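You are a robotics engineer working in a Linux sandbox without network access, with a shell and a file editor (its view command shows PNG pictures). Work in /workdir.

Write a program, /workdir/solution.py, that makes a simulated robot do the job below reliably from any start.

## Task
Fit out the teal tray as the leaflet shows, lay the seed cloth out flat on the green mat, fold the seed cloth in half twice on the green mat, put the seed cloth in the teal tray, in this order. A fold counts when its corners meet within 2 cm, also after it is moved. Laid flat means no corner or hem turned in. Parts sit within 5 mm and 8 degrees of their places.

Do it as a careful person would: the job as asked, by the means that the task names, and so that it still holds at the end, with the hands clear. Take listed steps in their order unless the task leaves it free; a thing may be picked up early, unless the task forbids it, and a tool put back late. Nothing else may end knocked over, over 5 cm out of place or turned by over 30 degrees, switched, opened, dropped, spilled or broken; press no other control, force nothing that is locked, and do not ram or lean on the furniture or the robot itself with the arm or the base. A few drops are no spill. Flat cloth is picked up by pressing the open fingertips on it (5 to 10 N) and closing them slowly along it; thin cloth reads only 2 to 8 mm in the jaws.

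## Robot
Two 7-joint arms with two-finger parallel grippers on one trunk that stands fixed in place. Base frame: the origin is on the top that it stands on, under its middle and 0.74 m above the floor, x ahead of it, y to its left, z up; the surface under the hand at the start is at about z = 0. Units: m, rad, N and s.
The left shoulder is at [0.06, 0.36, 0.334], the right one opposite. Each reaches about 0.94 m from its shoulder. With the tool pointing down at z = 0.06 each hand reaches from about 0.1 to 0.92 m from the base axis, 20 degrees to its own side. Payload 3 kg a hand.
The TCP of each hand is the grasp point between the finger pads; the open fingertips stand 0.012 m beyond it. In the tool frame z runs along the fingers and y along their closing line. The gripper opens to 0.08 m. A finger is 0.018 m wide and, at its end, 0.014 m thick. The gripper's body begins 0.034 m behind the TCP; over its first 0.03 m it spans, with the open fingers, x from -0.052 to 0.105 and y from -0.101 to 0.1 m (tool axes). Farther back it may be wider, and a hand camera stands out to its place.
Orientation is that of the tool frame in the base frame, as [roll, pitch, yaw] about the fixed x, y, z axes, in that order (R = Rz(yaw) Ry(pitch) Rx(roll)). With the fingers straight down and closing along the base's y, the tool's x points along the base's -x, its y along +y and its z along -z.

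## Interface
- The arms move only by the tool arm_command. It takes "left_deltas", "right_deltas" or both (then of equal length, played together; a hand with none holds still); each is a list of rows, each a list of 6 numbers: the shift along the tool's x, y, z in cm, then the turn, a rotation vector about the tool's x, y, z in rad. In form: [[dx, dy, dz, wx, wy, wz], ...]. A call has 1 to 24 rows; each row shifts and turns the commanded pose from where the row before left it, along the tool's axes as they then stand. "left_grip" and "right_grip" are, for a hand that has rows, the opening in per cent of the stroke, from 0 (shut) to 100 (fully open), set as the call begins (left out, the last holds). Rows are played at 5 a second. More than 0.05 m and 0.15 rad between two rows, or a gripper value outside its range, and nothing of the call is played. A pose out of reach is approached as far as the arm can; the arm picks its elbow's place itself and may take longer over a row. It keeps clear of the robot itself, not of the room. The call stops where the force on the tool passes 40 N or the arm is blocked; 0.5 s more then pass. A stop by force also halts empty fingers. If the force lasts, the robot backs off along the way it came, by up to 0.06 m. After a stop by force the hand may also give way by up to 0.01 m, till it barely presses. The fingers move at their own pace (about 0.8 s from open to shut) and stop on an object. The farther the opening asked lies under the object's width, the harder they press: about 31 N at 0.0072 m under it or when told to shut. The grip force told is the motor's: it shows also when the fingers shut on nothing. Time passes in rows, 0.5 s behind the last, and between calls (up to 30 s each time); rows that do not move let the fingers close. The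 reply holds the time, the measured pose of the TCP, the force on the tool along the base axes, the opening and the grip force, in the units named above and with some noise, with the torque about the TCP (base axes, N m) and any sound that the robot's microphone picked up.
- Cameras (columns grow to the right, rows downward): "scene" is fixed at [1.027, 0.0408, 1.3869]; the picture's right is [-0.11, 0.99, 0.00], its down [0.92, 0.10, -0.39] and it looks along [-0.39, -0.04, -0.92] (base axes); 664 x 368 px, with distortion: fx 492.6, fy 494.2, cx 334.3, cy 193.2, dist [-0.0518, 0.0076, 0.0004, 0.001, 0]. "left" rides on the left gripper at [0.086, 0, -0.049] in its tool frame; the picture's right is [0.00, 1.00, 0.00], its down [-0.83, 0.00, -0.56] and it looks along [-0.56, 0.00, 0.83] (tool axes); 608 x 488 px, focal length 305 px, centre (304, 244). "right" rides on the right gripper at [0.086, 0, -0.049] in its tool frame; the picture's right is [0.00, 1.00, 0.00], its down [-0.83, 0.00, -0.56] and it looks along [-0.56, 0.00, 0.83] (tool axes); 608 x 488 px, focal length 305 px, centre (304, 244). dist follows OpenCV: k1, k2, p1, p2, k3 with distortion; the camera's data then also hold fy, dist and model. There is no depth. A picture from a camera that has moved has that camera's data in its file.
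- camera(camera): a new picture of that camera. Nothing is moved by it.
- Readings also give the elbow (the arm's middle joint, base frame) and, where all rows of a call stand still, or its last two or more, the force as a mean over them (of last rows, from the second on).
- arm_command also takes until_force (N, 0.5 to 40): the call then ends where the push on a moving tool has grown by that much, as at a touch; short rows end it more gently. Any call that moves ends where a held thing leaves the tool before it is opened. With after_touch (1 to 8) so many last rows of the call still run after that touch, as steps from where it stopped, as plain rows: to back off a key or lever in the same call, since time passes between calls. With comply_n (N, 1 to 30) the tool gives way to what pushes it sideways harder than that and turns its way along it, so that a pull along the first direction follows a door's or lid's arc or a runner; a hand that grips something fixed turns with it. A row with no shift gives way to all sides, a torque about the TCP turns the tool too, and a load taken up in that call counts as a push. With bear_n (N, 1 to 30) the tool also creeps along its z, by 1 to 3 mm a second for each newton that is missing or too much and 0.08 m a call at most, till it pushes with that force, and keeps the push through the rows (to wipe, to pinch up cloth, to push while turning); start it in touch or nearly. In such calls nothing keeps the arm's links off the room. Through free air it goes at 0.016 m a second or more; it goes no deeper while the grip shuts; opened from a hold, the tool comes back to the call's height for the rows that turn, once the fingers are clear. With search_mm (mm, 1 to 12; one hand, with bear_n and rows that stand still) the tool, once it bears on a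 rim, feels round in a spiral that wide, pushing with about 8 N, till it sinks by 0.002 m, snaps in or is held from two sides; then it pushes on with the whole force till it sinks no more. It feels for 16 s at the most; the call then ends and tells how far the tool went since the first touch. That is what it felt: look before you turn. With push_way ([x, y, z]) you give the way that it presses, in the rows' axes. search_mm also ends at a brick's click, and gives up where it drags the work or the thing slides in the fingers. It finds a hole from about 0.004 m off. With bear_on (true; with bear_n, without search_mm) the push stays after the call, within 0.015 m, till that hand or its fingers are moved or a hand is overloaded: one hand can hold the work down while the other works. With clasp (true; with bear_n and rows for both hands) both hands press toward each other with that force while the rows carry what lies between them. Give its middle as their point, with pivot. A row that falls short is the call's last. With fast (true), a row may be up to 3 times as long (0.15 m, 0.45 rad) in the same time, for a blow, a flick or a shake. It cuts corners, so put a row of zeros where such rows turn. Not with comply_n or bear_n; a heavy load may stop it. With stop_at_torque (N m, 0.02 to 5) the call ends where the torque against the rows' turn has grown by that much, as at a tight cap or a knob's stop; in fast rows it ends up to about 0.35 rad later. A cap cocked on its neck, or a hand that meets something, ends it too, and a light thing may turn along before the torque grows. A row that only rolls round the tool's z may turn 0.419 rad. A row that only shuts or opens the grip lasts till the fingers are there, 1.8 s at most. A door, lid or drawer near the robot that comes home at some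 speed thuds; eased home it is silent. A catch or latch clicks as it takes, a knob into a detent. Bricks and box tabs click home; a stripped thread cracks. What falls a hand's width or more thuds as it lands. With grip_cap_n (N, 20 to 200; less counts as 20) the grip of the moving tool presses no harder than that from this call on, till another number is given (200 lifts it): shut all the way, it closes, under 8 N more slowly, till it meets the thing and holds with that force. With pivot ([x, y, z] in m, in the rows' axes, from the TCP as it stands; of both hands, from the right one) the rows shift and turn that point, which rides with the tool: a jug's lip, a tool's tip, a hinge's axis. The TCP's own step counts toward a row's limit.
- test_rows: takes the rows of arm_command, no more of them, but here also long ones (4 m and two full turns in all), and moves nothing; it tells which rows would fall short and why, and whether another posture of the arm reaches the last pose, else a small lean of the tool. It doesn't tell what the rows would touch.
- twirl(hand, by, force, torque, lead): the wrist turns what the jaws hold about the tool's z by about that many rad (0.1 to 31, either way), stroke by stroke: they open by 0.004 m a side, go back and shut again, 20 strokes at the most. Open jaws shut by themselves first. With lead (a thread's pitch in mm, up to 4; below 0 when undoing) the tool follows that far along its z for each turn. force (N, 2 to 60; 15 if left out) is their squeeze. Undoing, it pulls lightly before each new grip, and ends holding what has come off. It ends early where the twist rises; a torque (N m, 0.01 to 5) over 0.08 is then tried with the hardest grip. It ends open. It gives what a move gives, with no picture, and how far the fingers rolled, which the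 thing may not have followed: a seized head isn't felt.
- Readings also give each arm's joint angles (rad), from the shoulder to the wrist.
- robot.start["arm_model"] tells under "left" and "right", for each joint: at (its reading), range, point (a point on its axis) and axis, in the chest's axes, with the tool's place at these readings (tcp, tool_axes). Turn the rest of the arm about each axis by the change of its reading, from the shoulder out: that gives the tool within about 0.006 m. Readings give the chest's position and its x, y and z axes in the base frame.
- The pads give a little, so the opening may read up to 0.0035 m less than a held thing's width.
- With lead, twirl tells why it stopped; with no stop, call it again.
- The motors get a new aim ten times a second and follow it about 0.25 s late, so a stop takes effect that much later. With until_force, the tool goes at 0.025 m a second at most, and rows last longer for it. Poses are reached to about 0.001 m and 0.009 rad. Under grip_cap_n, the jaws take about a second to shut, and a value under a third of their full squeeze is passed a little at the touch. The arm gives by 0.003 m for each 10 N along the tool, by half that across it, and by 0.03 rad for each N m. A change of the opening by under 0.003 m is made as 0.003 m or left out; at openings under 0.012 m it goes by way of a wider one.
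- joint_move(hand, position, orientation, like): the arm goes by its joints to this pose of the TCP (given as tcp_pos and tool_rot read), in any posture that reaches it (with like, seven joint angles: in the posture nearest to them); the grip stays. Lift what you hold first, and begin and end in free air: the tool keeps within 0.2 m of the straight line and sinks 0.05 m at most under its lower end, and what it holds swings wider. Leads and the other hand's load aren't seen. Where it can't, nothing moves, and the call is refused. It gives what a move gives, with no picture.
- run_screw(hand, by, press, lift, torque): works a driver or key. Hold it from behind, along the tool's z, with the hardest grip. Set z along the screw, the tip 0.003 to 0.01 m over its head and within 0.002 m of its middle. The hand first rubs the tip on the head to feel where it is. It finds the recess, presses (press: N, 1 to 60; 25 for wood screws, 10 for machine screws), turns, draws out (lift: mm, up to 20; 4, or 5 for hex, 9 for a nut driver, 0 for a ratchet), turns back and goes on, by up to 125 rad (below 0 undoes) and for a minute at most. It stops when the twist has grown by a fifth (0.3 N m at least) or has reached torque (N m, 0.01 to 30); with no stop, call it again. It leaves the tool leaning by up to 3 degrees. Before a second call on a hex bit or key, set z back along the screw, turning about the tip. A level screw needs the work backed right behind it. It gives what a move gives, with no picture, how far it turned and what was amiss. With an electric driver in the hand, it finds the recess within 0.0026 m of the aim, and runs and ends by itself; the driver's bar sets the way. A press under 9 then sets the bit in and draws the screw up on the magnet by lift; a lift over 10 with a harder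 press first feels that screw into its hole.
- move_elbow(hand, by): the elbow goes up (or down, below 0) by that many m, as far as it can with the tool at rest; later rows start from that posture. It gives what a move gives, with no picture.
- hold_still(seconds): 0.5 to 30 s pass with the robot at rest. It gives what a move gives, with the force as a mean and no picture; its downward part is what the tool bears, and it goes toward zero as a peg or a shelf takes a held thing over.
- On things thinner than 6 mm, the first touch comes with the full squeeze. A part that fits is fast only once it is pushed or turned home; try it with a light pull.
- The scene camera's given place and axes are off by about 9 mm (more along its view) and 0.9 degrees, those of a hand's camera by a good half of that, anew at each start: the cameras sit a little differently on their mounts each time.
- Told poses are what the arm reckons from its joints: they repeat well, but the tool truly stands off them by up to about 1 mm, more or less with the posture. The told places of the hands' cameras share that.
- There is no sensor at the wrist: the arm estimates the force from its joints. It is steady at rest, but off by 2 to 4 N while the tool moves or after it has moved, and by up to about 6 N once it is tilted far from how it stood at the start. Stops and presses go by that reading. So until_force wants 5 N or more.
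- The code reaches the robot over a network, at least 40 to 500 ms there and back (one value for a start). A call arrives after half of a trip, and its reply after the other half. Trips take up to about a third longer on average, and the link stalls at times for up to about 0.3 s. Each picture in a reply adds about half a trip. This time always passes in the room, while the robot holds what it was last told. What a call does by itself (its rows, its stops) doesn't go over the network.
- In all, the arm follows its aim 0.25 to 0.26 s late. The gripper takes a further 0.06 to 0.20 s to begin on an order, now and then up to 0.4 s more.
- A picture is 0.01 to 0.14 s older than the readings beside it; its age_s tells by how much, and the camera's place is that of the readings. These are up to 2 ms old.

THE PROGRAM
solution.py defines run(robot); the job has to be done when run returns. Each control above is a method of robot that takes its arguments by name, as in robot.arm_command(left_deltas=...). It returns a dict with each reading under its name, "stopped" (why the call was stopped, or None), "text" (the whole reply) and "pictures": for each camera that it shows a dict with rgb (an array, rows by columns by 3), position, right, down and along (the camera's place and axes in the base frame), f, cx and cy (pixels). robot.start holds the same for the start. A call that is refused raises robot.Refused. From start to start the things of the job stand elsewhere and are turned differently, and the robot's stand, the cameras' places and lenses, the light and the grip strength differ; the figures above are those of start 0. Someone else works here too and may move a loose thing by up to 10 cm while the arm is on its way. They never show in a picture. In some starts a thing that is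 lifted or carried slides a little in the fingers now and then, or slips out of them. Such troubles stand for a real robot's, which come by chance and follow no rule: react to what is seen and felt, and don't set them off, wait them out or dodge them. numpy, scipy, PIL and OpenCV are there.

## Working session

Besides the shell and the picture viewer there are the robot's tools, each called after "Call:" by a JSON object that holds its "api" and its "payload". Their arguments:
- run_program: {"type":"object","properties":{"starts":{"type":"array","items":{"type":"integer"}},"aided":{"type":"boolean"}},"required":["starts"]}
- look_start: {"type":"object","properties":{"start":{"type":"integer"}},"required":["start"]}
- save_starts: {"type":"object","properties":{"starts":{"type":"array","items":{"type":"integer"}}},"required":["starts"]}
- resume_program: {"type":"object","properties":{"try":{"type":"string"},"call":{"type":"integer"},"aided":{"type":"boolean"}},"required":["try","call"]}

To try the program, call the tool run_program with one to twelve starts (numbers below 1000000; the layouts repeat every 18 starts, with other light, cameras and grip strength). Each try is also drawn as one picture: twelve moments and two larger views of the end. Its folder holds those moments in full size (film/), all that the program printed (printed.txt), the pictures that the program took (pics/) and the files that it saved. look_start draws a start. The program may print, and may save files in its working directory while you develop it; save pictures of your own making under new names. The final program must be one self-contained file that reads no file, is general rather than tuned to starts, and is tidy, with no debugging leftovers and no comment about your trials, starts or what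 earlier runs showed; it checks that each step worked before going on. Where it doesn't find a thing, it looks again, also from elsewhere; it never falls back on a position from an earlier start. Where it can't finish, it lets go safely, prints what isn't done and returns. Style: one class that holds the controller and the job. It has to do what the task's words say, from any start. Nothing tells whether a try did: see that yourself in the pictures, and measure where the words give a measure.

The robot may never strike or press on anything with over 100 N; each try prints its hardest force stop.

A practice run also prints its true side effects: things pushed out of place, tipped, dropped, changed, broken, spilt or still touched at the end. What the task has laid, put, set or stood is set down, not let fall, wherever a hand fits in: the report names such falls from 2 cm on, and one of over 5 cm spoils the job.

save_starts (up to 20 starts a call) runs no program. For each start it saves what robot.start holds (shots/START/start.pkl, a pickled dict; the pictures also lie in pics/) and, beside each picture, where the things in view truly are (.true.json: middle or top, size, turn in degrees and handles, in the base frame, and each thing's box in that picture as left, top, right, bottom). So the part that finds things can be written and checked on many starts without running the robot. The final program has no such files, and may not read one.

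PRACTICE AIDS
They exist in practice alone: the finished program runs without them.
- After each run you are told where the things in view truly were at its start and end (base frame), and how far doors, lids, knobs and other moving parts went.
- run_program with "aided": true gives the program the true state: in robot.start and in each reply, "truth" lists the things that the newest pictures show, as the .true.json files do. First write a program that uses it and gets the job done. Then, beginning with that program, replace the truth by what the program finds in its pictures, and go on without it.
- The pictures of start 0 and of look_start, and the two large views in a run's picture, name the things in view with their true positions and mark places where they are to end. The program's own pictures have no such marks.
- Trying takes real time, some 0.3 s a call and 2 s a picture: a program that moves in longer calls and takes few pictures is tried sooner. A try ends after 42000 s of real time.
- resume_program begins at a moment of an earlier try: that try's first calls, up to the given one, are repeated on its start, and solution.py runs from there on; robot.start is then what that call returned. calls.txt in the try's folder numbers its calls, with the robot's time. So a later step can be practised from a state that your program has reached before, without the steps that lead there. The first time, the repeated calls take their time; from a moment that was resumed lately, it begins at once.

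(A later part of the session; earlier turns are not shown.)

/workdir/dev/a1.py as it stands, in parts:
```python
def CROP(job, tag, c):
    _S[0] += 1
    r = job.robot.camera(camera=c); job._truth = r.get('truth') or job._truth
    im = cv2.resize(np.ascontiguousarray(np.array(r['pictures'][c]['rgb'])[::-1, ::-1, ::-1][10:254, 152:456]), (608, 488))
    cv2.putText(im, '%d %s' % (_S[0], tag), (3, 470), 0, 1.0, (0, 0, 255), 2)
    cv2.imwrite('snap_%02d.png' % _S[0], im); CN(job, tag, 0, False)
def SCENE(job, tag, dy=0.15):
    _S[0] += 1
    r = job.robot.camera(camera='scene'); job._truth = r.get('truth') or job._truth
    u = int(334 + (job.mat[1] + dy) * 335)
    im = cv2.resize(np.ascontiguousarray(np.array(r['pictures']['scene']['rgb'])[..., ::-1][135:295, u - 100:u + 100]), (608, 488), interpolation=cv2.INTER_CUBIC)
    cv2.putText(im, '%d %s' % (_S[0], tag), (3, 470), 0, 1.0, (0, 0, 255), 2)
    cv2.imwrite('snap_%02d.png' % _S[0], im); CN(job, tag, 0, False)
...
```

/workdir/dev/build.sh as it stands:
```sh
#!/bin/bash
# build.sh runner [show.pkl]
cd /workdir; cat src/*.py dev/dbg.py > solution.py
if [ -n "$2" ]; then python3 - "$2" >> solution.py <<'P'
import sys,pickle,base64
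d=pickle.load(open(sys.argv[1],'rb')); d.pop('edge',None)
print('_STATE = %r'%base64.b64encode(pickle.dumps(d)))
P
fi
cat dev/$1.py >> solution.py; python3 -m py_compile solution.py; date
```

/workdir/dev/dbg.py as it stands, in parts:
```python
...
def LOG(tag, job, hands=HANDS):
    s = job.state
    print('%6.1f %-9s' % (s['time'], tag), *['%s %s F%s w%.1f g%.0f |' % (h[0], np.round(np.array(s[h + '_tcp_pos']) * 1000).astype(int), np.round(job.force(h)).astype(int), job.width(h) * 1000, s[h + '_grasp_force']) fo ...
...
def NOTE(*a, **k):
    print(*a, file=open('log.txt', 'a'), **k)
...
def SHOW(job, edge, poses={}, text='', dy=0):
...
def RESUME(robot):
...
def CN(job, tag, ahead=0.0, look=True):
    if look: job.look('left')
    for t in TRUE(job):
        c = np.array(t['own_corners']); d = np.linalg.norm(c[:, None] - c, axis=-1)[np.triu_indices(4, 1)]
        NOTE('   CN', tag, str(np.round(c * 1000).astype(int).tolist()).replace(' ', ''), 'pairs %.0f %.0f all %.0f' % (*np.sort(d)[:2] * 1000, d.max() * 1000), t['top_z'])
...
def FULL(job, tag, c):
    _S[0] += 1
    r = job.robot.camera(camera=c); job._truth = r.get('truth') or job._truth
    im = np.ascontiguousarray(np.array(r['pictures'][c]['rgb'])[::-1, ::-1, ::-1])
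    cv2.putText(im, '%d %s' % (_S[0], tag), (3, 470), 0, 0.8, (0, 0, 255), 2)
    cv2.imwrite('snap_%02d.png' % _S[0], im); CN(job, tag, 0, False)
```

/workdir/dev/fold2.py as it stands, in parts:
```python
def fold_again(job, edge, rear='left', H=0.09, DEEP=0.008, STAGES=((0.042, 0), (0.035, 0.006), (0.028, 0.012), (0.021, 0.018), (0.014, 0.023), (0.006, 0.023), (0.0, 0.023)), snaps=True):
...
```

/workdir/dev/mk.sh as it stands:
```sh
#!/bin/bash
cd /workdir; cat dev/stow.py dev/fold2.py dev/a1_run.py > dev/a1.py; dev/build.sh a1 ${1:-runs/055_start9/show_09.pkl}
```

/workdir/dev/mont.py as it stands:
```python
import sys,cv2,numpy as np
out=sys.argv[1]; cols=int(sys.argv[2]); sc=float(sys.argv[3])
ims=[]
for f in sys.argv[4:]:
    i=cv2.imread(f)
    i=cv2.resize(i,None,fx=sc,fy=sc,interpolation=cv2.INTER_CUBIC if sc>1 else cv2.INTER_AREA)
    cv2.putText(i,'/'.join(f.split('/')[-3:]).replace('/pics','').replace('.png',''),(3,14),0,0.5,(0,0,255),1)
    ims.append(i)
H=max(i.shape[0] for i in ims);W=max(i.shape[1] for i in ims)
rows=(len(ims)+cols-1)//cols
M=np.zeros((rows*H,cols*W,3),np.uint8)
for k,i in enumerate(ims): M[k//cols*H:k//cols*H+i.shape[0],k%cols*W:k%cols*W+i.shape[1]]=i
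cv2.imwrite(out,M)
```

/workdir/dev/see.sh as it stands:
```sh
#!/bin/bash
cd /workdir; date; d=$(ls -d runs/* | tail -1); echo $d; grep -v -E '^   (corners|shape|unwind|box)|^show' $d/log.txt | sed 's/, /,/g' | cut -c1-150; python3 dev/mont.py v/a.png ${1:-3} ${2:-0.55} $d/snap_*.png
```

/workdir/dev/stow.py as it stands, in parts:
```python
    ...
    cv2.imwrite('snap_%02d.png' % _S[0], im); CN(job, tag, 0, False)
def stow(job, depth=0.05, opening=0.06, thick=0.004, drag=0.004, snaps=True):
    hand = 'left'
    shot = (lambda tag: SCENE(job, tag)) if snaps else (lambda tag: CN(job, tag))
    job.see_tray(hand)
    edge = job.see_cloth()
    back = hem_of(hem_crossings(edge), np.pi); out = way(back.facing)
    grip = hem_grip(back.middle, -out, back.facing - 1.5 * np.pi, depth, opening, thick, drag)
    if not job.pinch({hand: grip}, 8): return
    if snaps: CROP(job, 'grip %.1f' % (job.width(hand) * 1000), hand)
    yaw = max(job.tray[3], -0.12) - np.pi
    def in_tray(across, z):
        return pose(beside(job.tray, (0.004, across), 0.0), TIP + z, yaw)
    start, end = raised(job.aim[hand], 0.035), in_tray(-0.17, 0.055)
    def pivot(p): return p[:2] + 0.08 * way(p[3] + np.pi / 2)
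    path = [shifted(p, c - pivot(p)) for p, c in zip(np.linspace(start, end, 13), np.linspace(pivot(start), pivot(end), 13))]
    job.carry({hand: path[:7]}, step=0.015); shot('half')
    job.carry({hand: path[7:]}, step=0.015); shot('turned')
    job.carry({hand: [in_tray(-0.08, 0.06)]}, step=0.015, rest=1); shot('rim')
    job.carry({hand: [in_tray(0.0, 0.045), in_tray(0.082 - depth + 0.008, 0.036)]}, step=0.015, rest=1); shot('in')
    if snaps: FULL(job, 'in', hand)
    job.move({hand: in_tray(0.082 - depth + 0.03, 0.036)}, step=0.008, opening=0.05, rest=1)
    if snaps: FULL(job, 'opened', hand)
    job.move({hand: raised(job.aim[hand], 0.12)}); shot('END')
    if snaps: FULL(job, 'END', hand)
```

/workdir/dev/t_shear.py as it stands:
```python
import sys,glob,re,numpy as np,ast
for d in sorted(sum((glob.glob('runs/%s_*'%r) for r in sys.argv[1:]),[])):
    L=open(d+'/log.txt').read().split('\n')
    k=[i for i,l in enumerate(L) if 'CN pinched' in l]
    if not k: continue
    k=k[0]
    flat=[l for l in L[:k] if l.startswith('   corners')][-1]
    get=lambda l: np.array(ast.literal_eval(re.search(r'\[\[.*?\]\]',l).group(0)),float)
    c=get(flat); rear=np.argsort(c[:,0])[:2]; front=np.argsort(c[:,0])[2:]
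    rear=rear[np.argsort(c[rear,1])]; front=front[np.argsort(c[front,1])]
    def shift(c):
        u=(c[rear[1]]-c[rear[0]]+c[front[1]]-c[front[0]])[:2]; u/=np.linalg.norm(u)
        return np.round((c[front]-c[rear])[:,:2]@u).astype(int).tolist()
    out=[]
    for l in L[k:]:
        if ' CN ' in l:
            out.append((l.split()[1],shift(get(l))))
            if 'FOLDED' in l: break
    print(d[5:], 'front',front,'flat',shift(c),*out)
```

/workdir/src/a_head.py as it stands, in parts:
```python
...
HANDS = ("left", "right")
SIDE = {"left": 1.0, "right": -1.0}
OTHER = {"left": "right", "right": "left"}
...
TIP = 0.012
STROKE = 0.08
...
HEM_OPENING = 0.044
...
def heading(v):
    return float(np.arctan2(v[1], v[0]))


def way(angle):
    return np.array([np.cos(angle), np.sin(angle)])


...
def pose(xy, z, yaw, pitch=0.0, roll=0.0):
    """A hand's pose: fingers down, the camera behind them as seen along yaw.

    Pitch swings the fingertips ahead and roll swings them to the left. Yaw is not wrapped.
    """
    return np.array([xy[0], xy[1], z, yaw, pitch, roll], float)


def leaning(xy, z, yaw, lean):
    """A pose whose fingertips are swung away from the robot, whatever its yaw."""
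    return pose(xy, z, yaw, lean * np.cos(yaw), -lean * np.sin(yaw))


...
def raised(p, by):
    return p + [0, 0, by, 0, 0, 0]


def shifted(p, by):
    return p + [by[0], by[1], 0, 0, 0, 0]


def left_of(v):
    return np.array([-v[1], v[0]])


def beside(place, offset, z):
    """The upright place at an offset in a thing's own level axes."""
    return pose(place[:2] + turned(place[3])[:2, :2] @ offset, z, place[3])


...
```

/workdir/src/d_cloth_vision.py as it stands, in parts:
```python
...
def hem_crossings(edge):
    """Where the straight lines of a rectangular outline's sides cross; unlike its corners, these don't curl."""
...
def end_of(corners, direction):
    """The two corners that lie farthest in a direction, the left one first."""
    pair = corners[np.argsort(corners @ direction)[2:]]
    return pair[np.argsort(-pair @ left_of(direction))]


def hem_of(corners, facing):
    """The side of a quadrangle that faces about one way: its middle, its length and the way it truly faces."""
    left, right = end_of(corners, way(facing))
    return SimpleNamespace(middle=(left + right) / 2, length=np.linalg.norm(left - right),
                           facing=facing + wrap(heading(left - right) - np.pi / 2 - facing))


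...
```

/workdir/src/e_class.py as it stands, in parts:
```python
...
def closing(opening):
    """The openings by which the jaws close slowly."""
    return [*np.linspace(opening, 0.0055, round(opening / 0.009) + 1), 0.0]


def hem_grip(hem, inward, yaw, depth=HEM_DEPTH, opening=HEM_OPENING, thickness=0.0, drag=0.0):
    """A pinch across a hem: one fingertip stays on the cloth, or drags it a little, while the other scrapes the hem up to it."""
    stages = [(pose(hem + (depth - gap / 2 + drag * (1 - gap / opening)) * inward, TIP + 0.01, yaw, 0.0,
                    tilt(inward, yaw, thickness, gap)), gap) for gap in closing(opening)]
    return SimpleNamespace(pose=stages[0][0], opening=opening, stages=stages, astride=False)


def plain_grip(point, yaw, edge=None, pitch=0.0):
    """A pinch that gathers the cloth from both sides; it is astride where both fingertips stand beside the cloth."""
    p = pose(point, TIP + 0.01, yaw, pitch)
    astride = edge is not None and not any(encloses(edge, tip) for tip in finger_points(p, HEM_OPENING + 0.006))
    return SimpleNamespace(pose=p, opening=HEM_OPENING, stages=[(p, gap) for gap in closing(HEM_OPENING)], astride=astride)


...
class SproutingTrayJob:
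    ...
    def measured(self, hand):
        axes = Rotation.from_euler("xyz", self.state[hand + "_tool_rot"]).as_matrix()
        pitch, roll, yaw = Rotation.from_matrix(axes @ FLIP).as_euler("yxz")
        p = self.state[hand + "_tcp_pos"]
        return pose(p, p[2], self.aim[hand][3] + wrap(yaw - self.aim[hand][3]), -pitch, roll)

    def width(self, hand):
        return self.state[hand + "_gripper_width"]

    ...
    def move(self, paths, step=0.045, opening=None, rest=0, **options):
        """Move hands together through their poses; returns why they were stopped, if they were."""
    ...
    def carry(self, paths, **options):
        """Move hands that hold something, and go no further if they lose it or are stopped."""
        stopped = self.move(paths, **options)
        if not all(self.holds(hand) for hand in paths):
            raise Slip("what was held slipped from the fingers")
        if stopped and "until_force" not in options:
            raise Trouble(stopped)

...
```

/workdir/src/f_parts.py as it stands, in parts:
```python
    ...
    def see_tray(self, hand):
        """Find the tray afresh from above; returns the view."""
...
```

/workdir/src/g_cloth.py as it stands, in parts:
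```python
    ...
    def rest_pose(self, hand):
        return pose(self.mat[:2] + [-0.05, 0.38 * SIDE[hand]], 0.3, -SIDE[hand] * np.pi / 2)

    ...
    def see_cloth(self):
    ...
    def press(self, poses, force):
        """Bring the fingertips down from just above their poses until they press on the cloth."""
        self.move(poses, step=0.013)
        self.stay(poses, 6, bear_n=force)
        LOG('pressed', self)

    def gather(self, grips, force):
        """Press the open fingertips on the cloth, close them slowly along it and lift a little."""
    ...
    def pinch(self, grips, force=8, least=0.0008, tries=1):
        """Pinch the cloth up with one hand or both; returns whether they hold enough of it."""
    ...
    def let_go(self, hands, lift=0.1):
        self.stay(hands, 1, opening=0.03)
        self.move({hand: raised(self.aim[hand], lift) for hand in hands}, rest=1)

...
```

View /workdir/v/a.png

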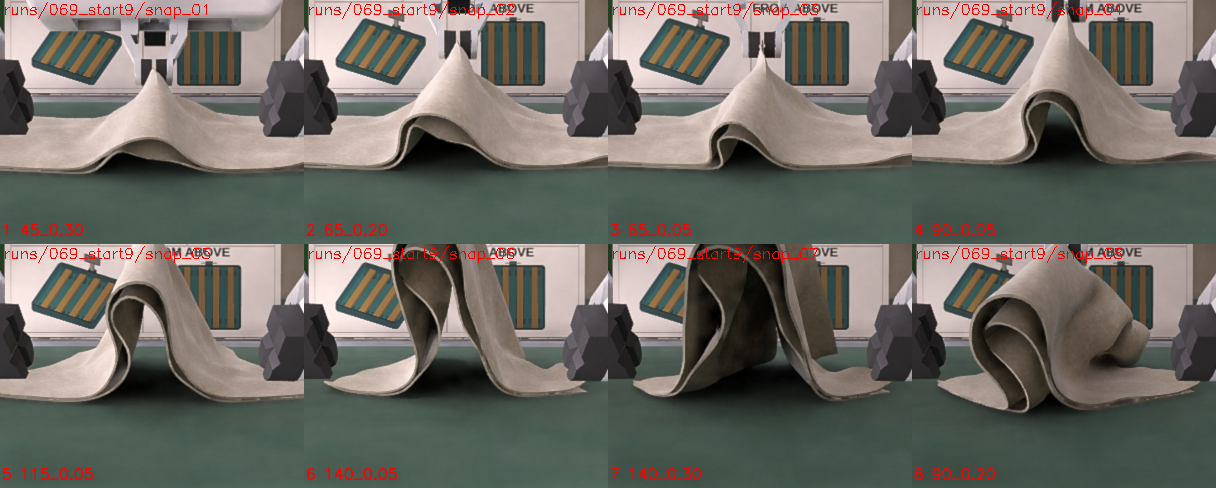

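```bash
cd /workdir && cat dev/t_shear2.py; python3 dev/t_shear2.py 053 054 055 2>&1 | tail -40; echo; python3 dev/t_shear.py 055 2>&1 | tail -14 | cut -c1-200
```

```text
import sys,glob,re,numpy as np,ast,pickle
sys.path.insert(0,'.')
from solution import *
for d in sorted(sum((glob.glob('runs/%s_*'%r) for r in sys.argv[1:]),[])):
    L=open(d+'/log.txt').read().split('\n')
    k=[i for i,l in enumerate(L) if 'CN pinched' in l]
    if not k: continue
    k=k[0]
    n=int([l for l in L[:k] if l.startswith('show')][-1].split()[1])
    s=pickle.load(open(d+'/show_%02d.pkl'%n,'rb'))
    c=np.array(s['truth'][0]['own_corners'])*1000
    get=lambda l: np.array(ast.literal_eval(re.search(r'\[\[.*?\]\]',l).group(0)),float)
    rear=np.argsort(c[:,0])[:2]; front=np.argsort(c[:,0])[2:]
    rear=rear[np.argsort(c[rear,1])]; front=front[np.argsort(c[front,1])]
    def shift(c):
        u=(c[rear[1]]-c[rear[0]]+c[front[1]]-c[front[0]])[:2]; u/=np.linalg.norm(u)
        return ((c[front]-c[rear])[:,:2]@u).mean()
    f=[l for l in L[k:] if 'CN FOLDED' in l][0]
    h=hem_crossings(s['edge']); a,b=hem_of(h,0.0),hem_of(h,np.pi); u=unit(hem_of(h,np.pi/2).middle-hem_of(h,-np.pi/2).middle)
    print(d[5:],'true flat %.0f'%shift(c),'seen %.0f'%(1000*(a.middle-b.middle)@u),'folded %.0f'%shift(get(f)), 'diag',np.round(np.linalg.norm(c[:2]-c[2:],axis=1)),'passes',n)
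053_start1 true flat -6 seen -3 folded -6 diag [430. 420.] passes 7
053_start10 true flat 5 seen 7 folded 6 diag [437. 429.] passes 5
053_start11 true flat -9 seen -2 folded -10 diag [443. 430.] passes 5
053_start14 true flat -9 seen -8 folded -2 diag [429. 442.] passes 5
053_start15 true flat 1 seen 1 folded -3 diag [440. 441.] passes 6
053_start16 true flat -6 seen -2 folded -6 diag [440. 431.] passes 8
053_start17 true flat 12 seen 2 folded 9 diag [438. 419.] passes 11
053_start2 true flat 7 seen -2 folded 5 diag [437. 426.] passes 6
053_start4 true flat -1 seen 4 folded 10 diag [437. 438.] passes 7
053_start6 true flat 9 seen 6 folded 2 diag [431. 417.] passes 12
053_start7 true flat 24 seen 10 folded 15 diag [446. 412.] passes 14
053_start8 true flat -14 seen -4 folded -14 diag [442. 423.] passes 5
054_start0 true flat 12 seen 8 folded 6 diag [443. 426.] passes 5
054_start10 true flat -11 seen -11 folded -14 diag [426. 410.] passes 7
054_start11 true flat 6 seen 3 folded -6 diag [414. 405.] passes 10
054_start13 true flat -14 seen -13 folded -9 diag [446. 426.] passes 8
054_start14 true flat -8 seen -3 folded -3 diag [427. 416.] passes 9
054_start17 true flat 15 seen 4 folded 24 diag [442. 421.] passes 6
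054_start2 true flat 5 seen -1 folded 2 diag [436. 430.] passes 8
054_start3 true flat 9 seen 7 folded 2 diag [415. 403.] passes 13
054_start5 true flat 13 seen 12 folded -1 diag [420. 438.] passes 7
055_start0 true flat -4 seen -1 folded -7 diag [436. 430.] passes 7
055_start10 true flat 3 seen 5 folded 5 diag [440. 435.] passes 13
055_start12 true flat 5 seen 7 folded 5 diag [437. 429.] passes 6
055_start17 true flat -9 seen -7 folded -3 diag [443. 431.] passes 10
055_start4 true flat -10 seen -12 folded -9 diag [442. 427.] passes 5
055_start5 true flat 4 seen 2 folded 7 diag [434. 428.] passes 8
055_start7 true flat -4 seen -3 folded -3 diag [438. 432.] passes 13
055_start8 true flat -8 seen -11 folded -2 diag [443. 432.] passes 12
055_start9 true flat 12 seen 9 folded 6 diag [446. 430.] passes 8

055_start0 front [0 3] flat [-6, -1] ('pinched', [-7, -4]) ('up', [-8, -7]) ('laid', [-5, -8]) ('FOLDED', [-6, -8])
055_start10 front [3 2] flat [1, 5] ('pinched', [4, 4]) ('up', [10, 9]) ('laid', [8, 3]) ('FOLDED', [8, 3])
055_start12 front [1 0] flat [5, 5] ('pinched', [6, 7]) ('up', [4, 6]) ('laid', [6, 4]) ('FOLDED', [6, 4])
055_start17 front [0 1] flat [-9, -8] ('pinched', [-9, -10]) ('up', [-2, -3]) ('laid', [0, -6]) ('FOLDED', [0, -6])
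055_start4 front [0 1] flat [-5, -15] ('pinched', [-9, -13]) ('up', [-5, -13]) ('laid', [-4, -14]) ('FOLDED', [-4, -14])
055_start5 front [1 2] flat [-2, 11] ('pinched', [4, 7]) ('up', [4, 9]) ('laid', [9, 5]) ('FOLDED', [10, 5])
055_start7 front [2 1] flat [-5, -3] ('pinched', [-5, -7]) ('up', [-4, -7]) ('laid', [-1, -6]) ('FOLDED', [-1, -6])
055_start8 front [0 3] flat [-9, -7] ('pinched', [-8, -8]) ('up', [-2, -8]) ('laid', [2, -7]) ('FOLDED', [3, -7])
055_start9 front [3 2] flat [10, 14] ('pinched', [12, 14]) ('up', [5, 8]) ('laid', [8, 5]) ('FOLDED', [8, 4])
```

```bash
cd /workdir && cat >> dev/fold2.py <<'E'

def nudge(job, hand, point, by, yaw, force=5):
    p = pose(point, TIP + 0.012, yaw)
    job.move({hand: [raised(job.aim[hand], 0.03), raised(p, 0.05), raised(p, 0.02)]}, opening=0.0)
    job.press({hand: p}, force)
    job.move({hand: shifted(job.aim[hand], point + by - job.aim[hand][:2])}, step=0.003, rest=1, bear_n=force)
    LOG('dragged', job, [hand])
    job.move({hand: raised(job.aim[hand], 0.04)}, rest=1)
E
cat > dev/a1_run.py <<'E'

def run(robot):
    job = RESUME(robot)
    edge = job.see_cloth(); c = hem_crossings(edge)
    L, Rr = end_of(c, way(0))
    job.move({'left': job.rest_pose('left')})
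    for by in ((0, -0.006), (0, -0.008), (0, 0.008), (0.006, 0), (-0.006, 0)):
        nudge(job, 'right', Rr + [-0.025, 0.04], np.array(by), 0.0); FULL(job, 'n%.0f_%.0f' % (by[0] * 1000, by[1] * 1000), 'right')
    fold_again(job, job.see_cloth(), 'left', snaps=False)
    edge = job.see_cloth(); SHOW(job, edge); SCENE(job, 'FOLDED')
E
dev/mk.sh
```

```text
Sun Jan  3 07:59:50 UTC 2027
```

Call:
{"api": "resume_program", "payload": {"try": "055_start9", "call": 395, "aided": true}}

```text
start 9: the program crashed; ended at 826 s after 76 calls; force stops 0; side effects: seed cloth is still touched; picture: runs/070_start9/film.png
truly, at the start (base frame, m): teal tray middle [0.514, 0.329, 0.016], turned 95.0 degrees; bamboo lath middle [0.581, -0.47, 0.011], turned -138.0 degrees; bamboo lath middle [0.539, -0.342, 0.022], turned 90.0 degrees; bamboo lath middle [0.539, -0.288, 0.022], turned 90.0 degrees; bamboo lath middle [0.509, -0.213, 0.016], turned 76.0 degrees; white seed label middle [0.37, -0.286, 0.049], turned 90.0 degrees; seed cloth middle [0.452, -0.017, 0.021], its own corners [[0.558, -0.043, 0.018], [0.473, -0.025, 0.001], [0.359, -0.014, 0.001], [0.484, -0.042, 0.034]], 17% lying open; green mat top [0.51, 0.005, 0.0], turned 90.0 degrees; teal tray top [0.521, 0.33, 0.016], turned 95.0 degrees; parts board middle [0.509, -0.315, 0.014], turned 90.0 degrees; leaflet middle [0.163, -0.013, 0.133], turned 91.0 degrees
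truly, at the end (base frame, m): teal tray middle [0.514, 0.329, 0.016], turned 95.0 degrees; bamboo lath middle [0.528, 0.253, 0.01], turned -85.0 degrees; bamboo lath middle [0.524, 0.304, 0.01], turned 95.0 degrees; bamboo lath middle [0.518, 0.356, 0.01], turned 95.0 degrees; bamboo lath middle [0.511, 0.407, 0.01], turned 96.0 degrees; white seed label middle [0.399, 0.318, 0.053], turned 94.0 degrees; seed cloth middle [0.519, -0.01, 0.025], its own corners [[0.585, -0.124, 0.006], [0.586, 0.099, 0.001], [0.585, 0.103, 0.008], [0.588, -0.116, 0.005]], 34% lying open; green mat top [0.51, 0.005, 0.0], turned 90.0 degrees; teal tray top [0.521, 0.33, 0.016], turned 95.0 degrees; leaflet middle [0.163, -0.013, 0.133], turned 91.0 degrees; parts board middle [0.509, -0.315, 0.014], turned 90.0 degrees
Traceback (most recent call last):
  File "solution.py", line 1988, in run
    fold_again(job, job.see_cloth(), 'left', snaps=False)
    ~~~~~~~~~~^^^^^^^^^^^^^^^^^^^^^^^^^^^^^^^^^^^^^^^^^^^
  File "solution.py", line 1965, in fold_again
    job.carry(through((M, 0.12, t0, 0, 0.28), (M, 0.19, t0, 0, 0.28)), step=0.015, rest=1)
    ~~~~~~~~~^^^^^^^^^^^^^^^^^^^^^^^^^^^^^^^^^^^^^^^^^^^^^^^^^^^^^^^^^^^^^^^^^^^^^^^^^^^^^
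  File "solution.py", line 891, in carry
    raise Trouble(stopped)
<run_path>.Trouble: stopped in row 2 (left hand): the arm was blocked (hand on the other arm); the commanded pose is now the measured one
```

```bash
cd /workdir && dev/see.sh 3 0.6
```

```text
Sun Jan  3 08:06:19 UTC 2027
runs/070_start9
 675.5 pressed   l [461 384 300] F[0 0 2] w80.0 g0 | r [ 593 -117   14] F[2 0 2] w0.0 g21 |  rt11
 676.9 dragged   r [ 593 -122   14] F[2 3 3] w0.0 g21 |  rt15
   CN n0_-6 [[614,-160,6],[617,158,1],[618,162,9],[617,-152,5]] pairs 9 9 all 322 0.011
 682.2 pressed   l [461 384 299] F[ 0 -1  2] w80.0 g0 | r [ 593 -117   14] F[0 1 3] w0.0 g21 |  rt22
 683.6 dragged   r [ 593 -125   14] F[1 3 4] w0.0 g22 |  rt26
   CN n0_-8 [[613,-167,6],[621,151,1],[622,155,9],[616,-160,5]] pairs 8 9 all 322 0.011
 688.9 pressed   l [461 384 300] F[ 0 -1  2] w80.0 g0 | r [ 593 -117   14] F[0 0 2] w0.0 g21 |  rt33
 690.2 dragged   r [ 593 -110   14] F[ 0 -2  5] w0.0 g21 |  rt37
   CN n0_8 [[616,-161,6],[621,151,1],[622,155,9],[619,-154,5]] pairs 8 9 all 316 0.011
 696.1 pressed   l [461 384 299] F[ 0 -1  2] w80.0 g0 | r [ 593 -116   14] F[0 0 2] w0.0 g21 |  rt46
 697.3 dragged   r [ 599 -117   14] F[-1  1  4] w0.0 g21 |  rt49
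   CN n6_0 [[622,-161,6],[621,151,1],[621,156,9],[625,-154,5]] pairs 8 9 all 317 0.011
 702.5 pressed   l [461 384 299] F[ 0 -1  1] w80.0 g0 | r [ 594 -117   14] F[0 1 2] w0.0 g21 |  rt56
 703.9 dragged   r [ 588 -117   14] F[2 1 5] w0.0 g21 |  rt61
   CN n-6_0 [[617,-162,6],[621,151,1],[621,156,9],[620,-154,5]] pairs 9 9 all 318 0.011
 717.5 pressed   l [476  -5  15] F[-1 -1  2] w44.1 g0 | r [ 461 -375  301] F[ 2  1 -1] w79.8 g0 |  rt75
 726.2 pinch     l [474  -6  15] F[-2  0  9] w3.2 g41 | r [ 461 -375  301] F[ 2  2 -2] w79.8 g0 |  rt101
 727.2 lifted    l [474  -5  27] F[-1 -1  1] w3.2 g41 | r [ 461 -375  301] F[ 2  1 -1] w79.8 g0 |  rt103
   CN mid [[585,-134,6],[587,116,1],[586,120,8],[589,-127,5]] pairs 8 8 all 254 0.095
   crest [347. -27.  29.] aside -23
 737.9 SHORT right [ 0.363 -0.024  0.029  3.14   0.4    0.   ] off 181 [-0.5   1.64  1.54  1.76 -1.34  1.64 -1.85] [0.3759,-0.439,0.3109]  || right ha
 752.1 SHORT right [ 0.363 -0.024  0.029  3.14   0.4    0.   ] off 178 [-0.51  1.73  1.6   1.76 -1.4   1.72 -1.84] [0.3732,-0.4391,0.2881]  || right j
 760.9 SHORT right [ 0.363 -0.024  0.023  3.14   0.4    0.   ] off 180 [-0.51  1.72  1.6   1.77 -1.4   1.72 -1.83] [0.373,-0.4402,0.2881]  || right jo
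 769.4 SHORT right [ 0.363 -0.024  0.017  3.14   0.4    0.   ] off 183 [-0.51  1.73  1.6   1.76 -1.4   1.72 -1.84] [0.373,-0.439,0.2871]  || right joi
 781.5 SHORT right [ 0.363 -0.024  0.011  3.14   0.4    0.   ] off 185 [-0.51  1.72  1.6   1.77 -1.4   1.71 -1.83] [0.373,-0.44,0.288]  || right hand 
 795.9 SHORT right [ 0.363 -0.024  0.006  3.14   0.4    0.   ] off 187 [-0.51  1.72  1.6   1.76 -1.4   1.71 -1.84] [0.373,-0.44,0.288]  || right joint
 810.3 SHORT right [ 0.363 -0.024  0.006  3.14   0.4    0.   ] off 187 [-0.51  1.72  1.6   1.77 -1.4   1.71 -1.83] [0.373,-0.44,0.288]  || right joint
 824.7 SHORT right [ 0.363 -0.024  0.006  3.14   0.4    0.   ] off 187 [-0.51  1.72  1.59  1.76 -1.4   1.71 -1.84] [0.374,-0.439,0.2891]  || right joi
 824.7 shut      l [462  -8  86] F[-33  -2  -7] w3.2 g41 | r [528 -14  93] F[33  2  8] w2.0 g41 |  rt350
   CN shut [[586,-125,6],[586,102,1],[585,106,8],[589,-118,5]] pairs 8 8 all 231 0.092
 825.7 SHORT left [ 0.475 -0.005  0.19  -0.002  0.28  -0.   ] off 103 [ 0.76  0.39 -0.06  2.32 -0.86  0.26  1.51] [0.205,0.2279,0.5949] stopped in row
 825.7 SHORT right [ 0.541 -0.005  0.19   3.14   0.28   0.   ] off 96 [-0.51  1.71  1.59  1.77 -1.39  1.71 -1.84] [0.3741,-0.44,0.292] stopped in row 
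```

View /workdir/v/a.png

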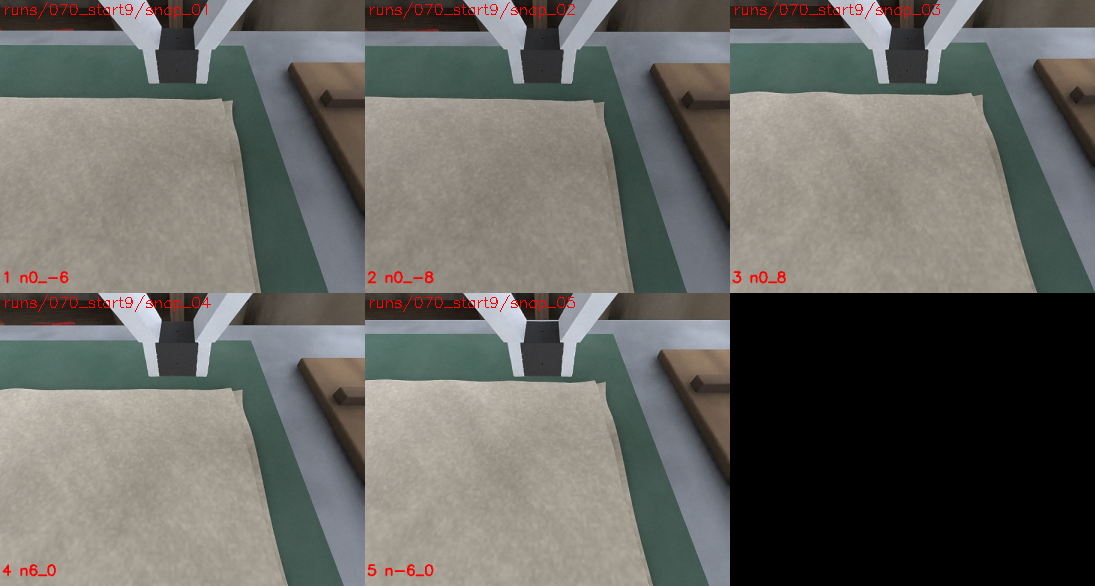

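```bash
cd /workdir && cp dev/fold2.py dev/old/fold2_arch.py && cat > dev/fold2.py <<'E'

def fold_again(job, edge, rear='left', H=0.045, OPEN=0.07, INSET=0.025, snaps=True):
    front = OTHER[rear]; side = SIDE[rear]
    shot = (lambda tag: FULL(job, tag, front)) if snaps else (lambda tag: CN(job, tag))
    crop = (lambda tag: CROP(job, tag, front)) if snaps else (lambda tag: CN(job, tag))
    c = hem_crossings(edge)
    sp, op = hem_of(c, np.pi), hem_of(c, 0.0); t = heading(op.middle - sp.middle); u = way(t)
    R, F = sp.middle + 0.011 * u, op.middle - INSET * u
    m = job.mat[:2]; P = 0.15; tf = t + side * np.pi
    if not job.pinch({rear: plain_grip(R, t, None, 0.3)}, tries=3): return False
    job.carry({rear: pose(R, H, t, 0.3)}, step=0.015, rest=1)
    p = pose(F, TIP + 0.014, tf, 0.3)
    grip = SimpleNamespace(pose=p, opening=OPEN, stages=[(p, g) for g in closing(OPEN)], astride=False)
    job.move({front: [pose(F - side * 0.15 * left_of(u), 0.2, tf, 0.3), raised(p, 0.06), raised(p, 0.025)]}, opening=OPEN, rest=1)
    crop('above')
    job.gather({front: grip}, 8); crop('shut')
    span = np.linalg.norm((job.measured('left') - job.measured('right'))[:2])
    drop = (OPEN + 0.008 - HEM_OPENING) / 2
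    def line(mid, z, turn, lean=0.0, P=P, flat=0.0):
        out = {}
        for h in HANDS:
            p = leaning(mid + SIDE[h] * span / 2 * way(turn + np.pi / 2), z, turn - SIDE[h] * np.pi / 2, lean); p[4] += P; out[h] = p
        out[rear][:3] += drop * np.array([-flat, 0, 1 - flat])
        return out
    def through(*stops):
        L = [line(*s) for s in stops]; return {h: [l[h] for l in L] for h in HANDS}
    M = R + span / 2 * u; t0 = t + side * np.pi / 2
    job.carry(through((M, 0.10, t0, 0, 0.3), (M, 0.17, t0, 0, 0.3)), step=0.015, rest=1)
    job.carry(through(*[(M + k * (m + [0.12, 0] - M), 0.17, (1 - k) * t0, 0, 0.3 - 0.1 * k * k) for k in np.linspace(0, 1, 9)[1:]]), step=0.02, rest=3)
    shot('turned')
    job.carry(through((m + [0.25, 0], 0.17, 0, 0.3), (m + [0.25, 0], 0.095, 0, 0.3)), step=0.02, rest=2)
    job.carry(through((m + [0.2, 0], 0.065, 0, 0.4, P, 0.3), (m + [0.04, 0], 0.035, 0, 0.45, P, 0.8), (m + [-0.015, 0], 0.028, 0, 0.45, P, 1.0)), step=0.015); LOG('laid', job); shot('laid')
    job.let_go(HANDS)
    return True
E
cat > dev/a1_run.py <<'E'

def run(robot):
    job = RESUME(robot)
    try:
        fold_again(job, job.see_cloth(), 'left')
        edge = job.see_cloth(); SHOW(job, edge); SCENE(job, 'FOLDED')
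        job.move({'left': job.rest_pose('left'), 'right': pose(job.mat[:2] + [0.03, -0.09], 0.07, np.pi / 2, 0.3)}); FULL(job, 'free', 'right')
    except Trouble as e:
        NOTE('TROUBLE', e)
E
dev/mk.sh
```

```text
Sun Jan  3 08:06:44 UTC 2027
```

Call:
{"api": "resume_program", "payload": {"try": "055_start9", "call": 395, "aided": true}}

```text
start 9: the program ran to its end; ended at 739 s after 47 calls; force stops 0; side effects: none; picture: runs/071_start9/film.png
truly, at the start (base frame, m): teal tray middle [0.514, 0.329, 0.016], turned 95.0 degrees; bamboo lath middle [0.581, -0.47, 0.011], turned -138.0 degrees; bamboo lath middle [0.539, -0.342, 0.022], turned 90.0 degrees; bamboo lath middle [0.539, -0.288, 0.022], turned 90.0 degrees; bamboo lath middle [0.509, -0.213, 0.016], turned 76.0 degrees; white seed label middle [0.37, -0.286, 0.049], turned 90.0 degrees; seed cloth middle [0.452, -0.017, 0.021], its own corners [[0.558, -0.043, 0.018], [0.473, -0.025, 0.001], [0.359, -0.014, 0.001], [0.484, -0.042, 0.034]], 17% lying open; green mat top [0.51, 0.005, 0.0], turned 90.0 degrees; teal tray top [0.521, 0.33, 0.016], turned 95.0 degrees; parts board middle [0.509, -0.315, 0.014], turned 90.0 degrees; leaflet middle [0.163, -0.013, 0.133], turned 91.0 degrees
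truly, at the end (base frame, m): teal tray middle [0.514, 0.329, 0.016], turned 95.0 degrees; bamboo lath middle [0.528, 0.253, 0.01], turned -85.0 degrees; bamboo lath middle [0.524, 0.304, 0.01], turned 95.0 degrees; bamboo lath middle [0.518, 0.356, 0.01], turned 95.0 degrees; bamboo lath middle [0.511, 0.407, 0.01], turned 96.0 degrees; white seed label middle [0.399, 0.318, 0.053], turned 94.0 degrees; seed cloth middle [0.544, -0.005, 0.004], its own corners [[0.622, -0.078, 0.001], [0.622, -0.078, 0.006], [0.621, -0.081, 0.013], [0.605, -0.085, 0.002]], 25% lying open; green mat top [0.51, 0.005, 0.0], turned 90.0 degrees; teal tray top [0.521, 0.33, 0.016], turned 95.0 degrees; parts board middle [0.509, -0.315, 0.014], turned 90.0 degrees; leaflet middle [0.163, -0.013, 0.133], turned 91.0 degrees
```

```bash
cd /workdir && dev/see.sh 3 0.6
```

```text
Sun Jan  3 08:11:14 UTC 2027
runs/071_start9
 675.0 pressed   l [472   4  16] F[0 0 2] w44.1 g0 | r [ 460 -375  300] F[ 2  0 -1] w80.0 g0 |  rt11
 683.4 pinch     l [470   4  16] F[0 1 8] w3.2 g41 | r [ 460 -375  300] F[ 2  0 -1] w80.0 g0 |  rt35
 684.4 lifted    l [470   4  28] F[0 0 1] w3.2 g41 | r [ 460 -375  300] F[ 2  0 -1] w80.0 g0 |  rt38
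   CN above [[594,-149,7],[597,155,1],[595,160,8],[598,-142,5]] pairs 8 9 all 309 0.047
 693.2 pressed   l [470   4  45] F[-1 -1  0] w3.2 g42 | r [590   3  16] F[1 1 4] w69.9 g0 |  rt63
 705.0 pinch     l [470   4  45] F[-1 -1  0] w3.2 g41 | r [593   3  16] F[-1  0  9] w7.5 g20 |  rt111
 705.9 lifted    l [470   4  45] F[-1  0  0] w3.2 g41 | r [592   2  27] F[ 0  0 -1] w7.2 g19 |  rt117
   CN shut [[617,-116,6],[615,125,1],[614,130,8],[620,-106,3]] pairs 9 11 all 246 0.048
 714.7 SHORT left [ 0.63   0.065  0.187 -1.571  0.2   -0.   ] off 46 [ 0.82  0.3  -0.32  2.14  0.47  0.57 -1.06] [0.1941,0.254,0.612]  || left hand ou
   CN turned [[620,-80,31],[629,-72,30],[651,-74,35],[628,-84,46]] pairs 12 17 all 32 0.191
 723.2 laid      l [478  66  28] F[ 1 -3  2] w3.2 g41 | r [495 -56  29] F[ 2  0 -1] w4.3 g41 |  rt218
   CN laid [[621,-78,1],[622,-78,6],[620,-82,13],[605,-85,2]] pairs 5 8 all 19 0.046
   CN FOLDED [[622,-78,1],[622,-78,6],[621,-81,13],[605,-85,2]] pairs 5 8 all 20 0.02
   CN free [[622,-78,1],[622,-78,6],[621,-81,13],[605,-85,2]] pairs 5 8 all 20 0.02
```

View /workdir/v/a.png

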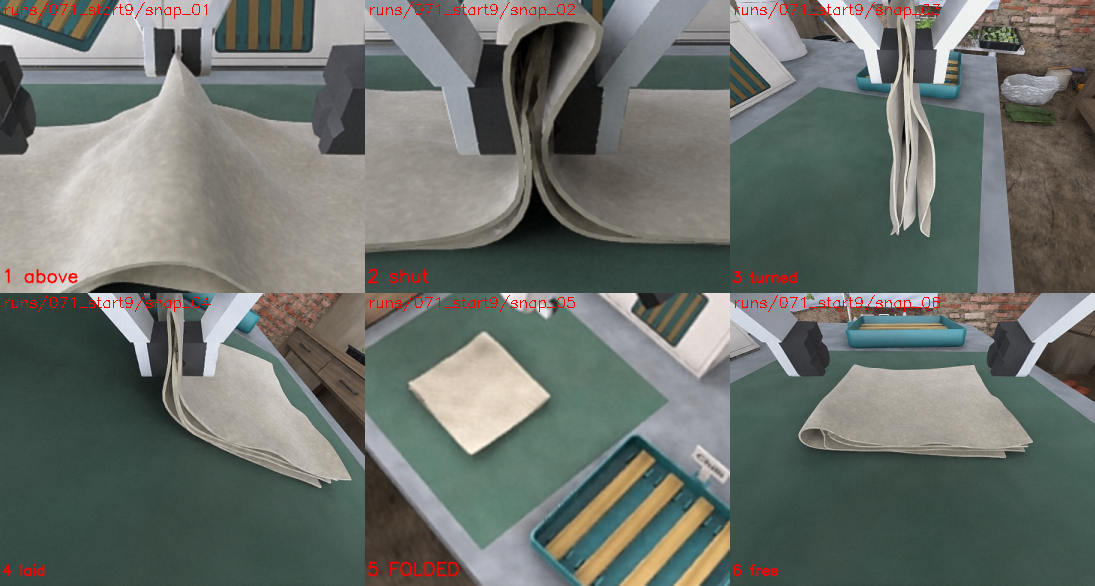

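```bash
cd /workdir && grep SHORT runs/071_start9/log.txt | cut -c130-600; python3 - <<'E'
s=open('dev/stow.py').read()
s=s[:s.index('def stow(')]+'''def stow(job, depth=0.045, opening=0.056, thick=0.002, drag=0.0, snaps=True):
    hand = 'left'
    def shot(tag):
        if not snaps: return CN(job, tag)
        y = min(job.aim[hand][1] - 0.17, 0.2)
        job.move({'right': [pose((0.64, y), 0.2, 1.8, 0.3), pose((0.64, y), 0.1, 1.8, 0.45)]}, opening=STROKE); FULL(job, tag, 'right')
    job.see_tray(hand)
    edge = job.see_cloth()
    side = hem_of(hem_crossings(edge), np.pi / 2); out = way(side.facing)
    grip = hem_grip(side.middle, -out, side.facing - np.pi / 2, depth, opening, thick, drag)
    if not job.pinch({hand: grip}, 8): return
    if snaps: CROP(job, 'grip %.1f' % (job.width(hand) * 1000), hand)
    def in_tray(across, z):
        return beside(job.tray, (0.004, across), TIP + z)
    job.carry({hand: [shifted(raised(job.aim[hand], 0.025), 0.03 * out), in_tray(-0.16, 0.055)]}, step=0.015); shot('near')
    job.carry({hand: [in_tray(-0.06, 0.06)]}, step=0.015, rest=1); shot('rim')
    job.carry({hand: [in_tray(0.0, 0.05), in_tray(0.088 - depth, 0.036)]}, step=0.015, rest=1); shot('in')
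    job.move({hand: in_tray(0.088 - depth + 0.022, 0.036)}, step=0.008, opening=0.05, rest=1)
    shot('opened')
    job.move({hand: raised(job.aim[hand], 0.12)}); shot('END')
'''
open('dev/stow.py','w').write(s)
s=open('dev/fold2.py').read()
s=s.replace("0.3 - 0.1 * k * k","0.3")
open('dev/fold2.py','w').write(s)
E
cat > dev/a1_run.py <<'E'

def run(robot):
    job = RESUME(robot)
    try:
        fold_again(job, job.see_cloth(), 'left', snaps=False)
        stow(job)
    except Trouble as e:
        NOTE('TROUBLE', e)
E
dev/mk.sh; sed -n '/def see_tray/,/def rise/p' src/*.py | head -70
```

```text
0.612]  || left hand out of reach, approached as far as the arm can: row 13 (row 13: the arm would meet the other arm; short by 0.009 m and 0.07 rad) left joints allow a turn about the tool's z of: [2.793, -2.443] right joints allow a turn about the tool's z of: [3.665, -2.793]
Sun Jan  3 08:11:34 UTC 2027
    def see_tray(self, hand):
        """Find the tray afresh from above; returns the view."""
        for z in (0.27, 0.37, 0.3):
            self.travel(hand, camera_pose(beside(self.tray, (-0.06, 0.0), 0.0), z, self.tray[3], -0.25))
            view = self.look(hand)
            tray = locate_tray([view], self.table())
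            if tray is not None:
                moved, self.tray = np.linalg.norm((tray - self.tray)[:2]), tray
                TRAYERR(self)
                if moved < 0.02:
                    return view
        raise Trouble("the tray was not found")

    def tray_stayed(self, hand):
        """Whether the tray is still where it was seen."""
        tray, share = fit_tray([self.look(hand)], self.tray)
        NOTE('   stayed', np.round((tray - self.tray)[[0, 1, 3]] * 1000, 1), round(share, 2))
        ahead, aside = (tray - self.tray)[:2] @ turned(self.tray[3])[:2, :2]
        return share > 0.3 and abs(ahead) < 0.01 and abs(aside) < 0.004

    # ------------------------------------------------------------ moving rigid things

    def rise(self, hands):
```

Call:
{"api": "resume_program", "payload": {"try": "055_start9", "call": 395, "aided": true}}

```text
start 9: the program ran to its end; ended at 783 s after 75 calls; force stops 0; side effects: none; picture: runs/072_start9/film.png
truly, at the start (base frame, m): teal tray middle [0.514, 0.329, 0.016], turned 95.0 degrees; bamboo lath middle [0.581, -0.47, 0.011], turned -138.0 degrees; bamboo lath middle [0.539, -0.342, 0.022], turned 90.0 degrees; bamboo lath middle [0.539, -0.288, 0.022], turned 90.0 degrees; bamboo lath middle [0.509, -0.213, 0.016], turned 76.0 degrees; white seed label middle [0.37, -0.286, 0.049], turned 90.0 degrees; seed cloth middle [0.452, -0.017, 0.021], its own corners [[0.558, -0.043, 0.018], [0.473, -0.025, 0.001], [0.359, -0.014, 0.001], [0.484, -0.042, 0.034]], 17% lying open; green mat top [0.51, 0.005, 0.0], turned 90.0 degrees; teal tray top [0.521, 0.33, 0.016], turned 95.0 degrees; parts board middle [0.509, -0.315, 0.014], turned 90.0 degrees; leaflet middle [0.163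, -0.013, 0.133], turned 91.0 degrees
truly, at the end (base frame, m): teal tray middle [0.514, 0.329, 0.016], turned 95.0 degrees; bamboo lath middle [0.528, 0.253, 0.01], turned -85.0 degrees; bamboo lath middle [0.524, 0.304, 0.01], turned 95.0 degrees; bamboo lath middle [0.518, 0.356, 0.01], turned 95.0 degrees; bamboo lath middle [0.511, 0.407, 0.01], turned 96.0 degrees; white seed label middle [0.399, 0.318, 0.053], turned 94.0 degrees; seed cloth middle [0.524, 0.301, 0.022], its own corners [[0.531, 0.173, 0.009], [0.599, 0.266, 0.022], [0.604, 0.271, 0.028], [0.516, 0.18, 0.002]], 31% lying open; green mat top [0.51, 0.005, 0.0], turned 90.0 degrees; teal tray top [0.521, 0.33, 0.016], turned 95.0 degrees
```

```bash
cd /workdir && dev/see.sh 3 0.6 | tail -n +10
```

```text
   CN shut [[616,-117,6],[615,123,1],[616,127,8],[620,-104,3]] pairs 8 14 all 244 0.048
   CN turned [[621,-76,29],[630,-68,28],[656,-82,36],[622,-75,47]] pairs 12 18 all 36 0.19
 721.7 laid      l [477  65  29] F[ 0 -2  2] w3.2 g41 | r [494 -56  29] F[ 2  3 -3] w4.1 g41 |  rt216
   CN laid [[621,-77,1],[622,-77,6],[622,-80,12],[602,-85,2]] pairs 5 7 all 23 0.045
   tray [520.7 330.5] 5.3 ([0.521,0.33,0.016],95.0)
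 753.4 pressed   l [541  57  15] F[0 0 3] w55.7 g0 | r [ 460 -375  300] F[ 1  1 -1] w80.0 g0 |  rt253
 760.1 pinch     l [543  37  16] F[0 0 2] w12.8 g9 | r [ 460 -375  300] F[1 2 0] w80.0 g0 | stopped in row 2 (left hand): the held thing left the tool
 761.1 lifted    l [542  36  30] F[0 0 0] w7.5 g16 | r [ 460 -375  300] F[ 1  1 -1] w80.0 g0 |  rt287
   CN grip 7.5 [[622,-76,1],[623,-76,6],[623,-76,11],[603,-84,2]] pairs 5 5 all 23 0.038
   CN near [[569,-14,5],[618,77,8],[619,76,11],[551,-9,3]] pairs 3 19 all 109 0.073
   CN rim [[552,73,6],[609,170,9],[613,171,12],[534,79,4]] pairs 5 19 all 122 0.076
   CN in [[531,173,8],[599,265,22],[605,270,27],[516,179,1]] pairs 9 18 all 130 0.052
   CN opened [[531,173,9],[599,266,22],[604,271,28],[516,180,2]] pairs 9 18 all 129 0.041
   CN END [[531,173,9],[599,266,22],[604,271,28],[516,180,2]] pairs 9 18 all 129 0.041
```

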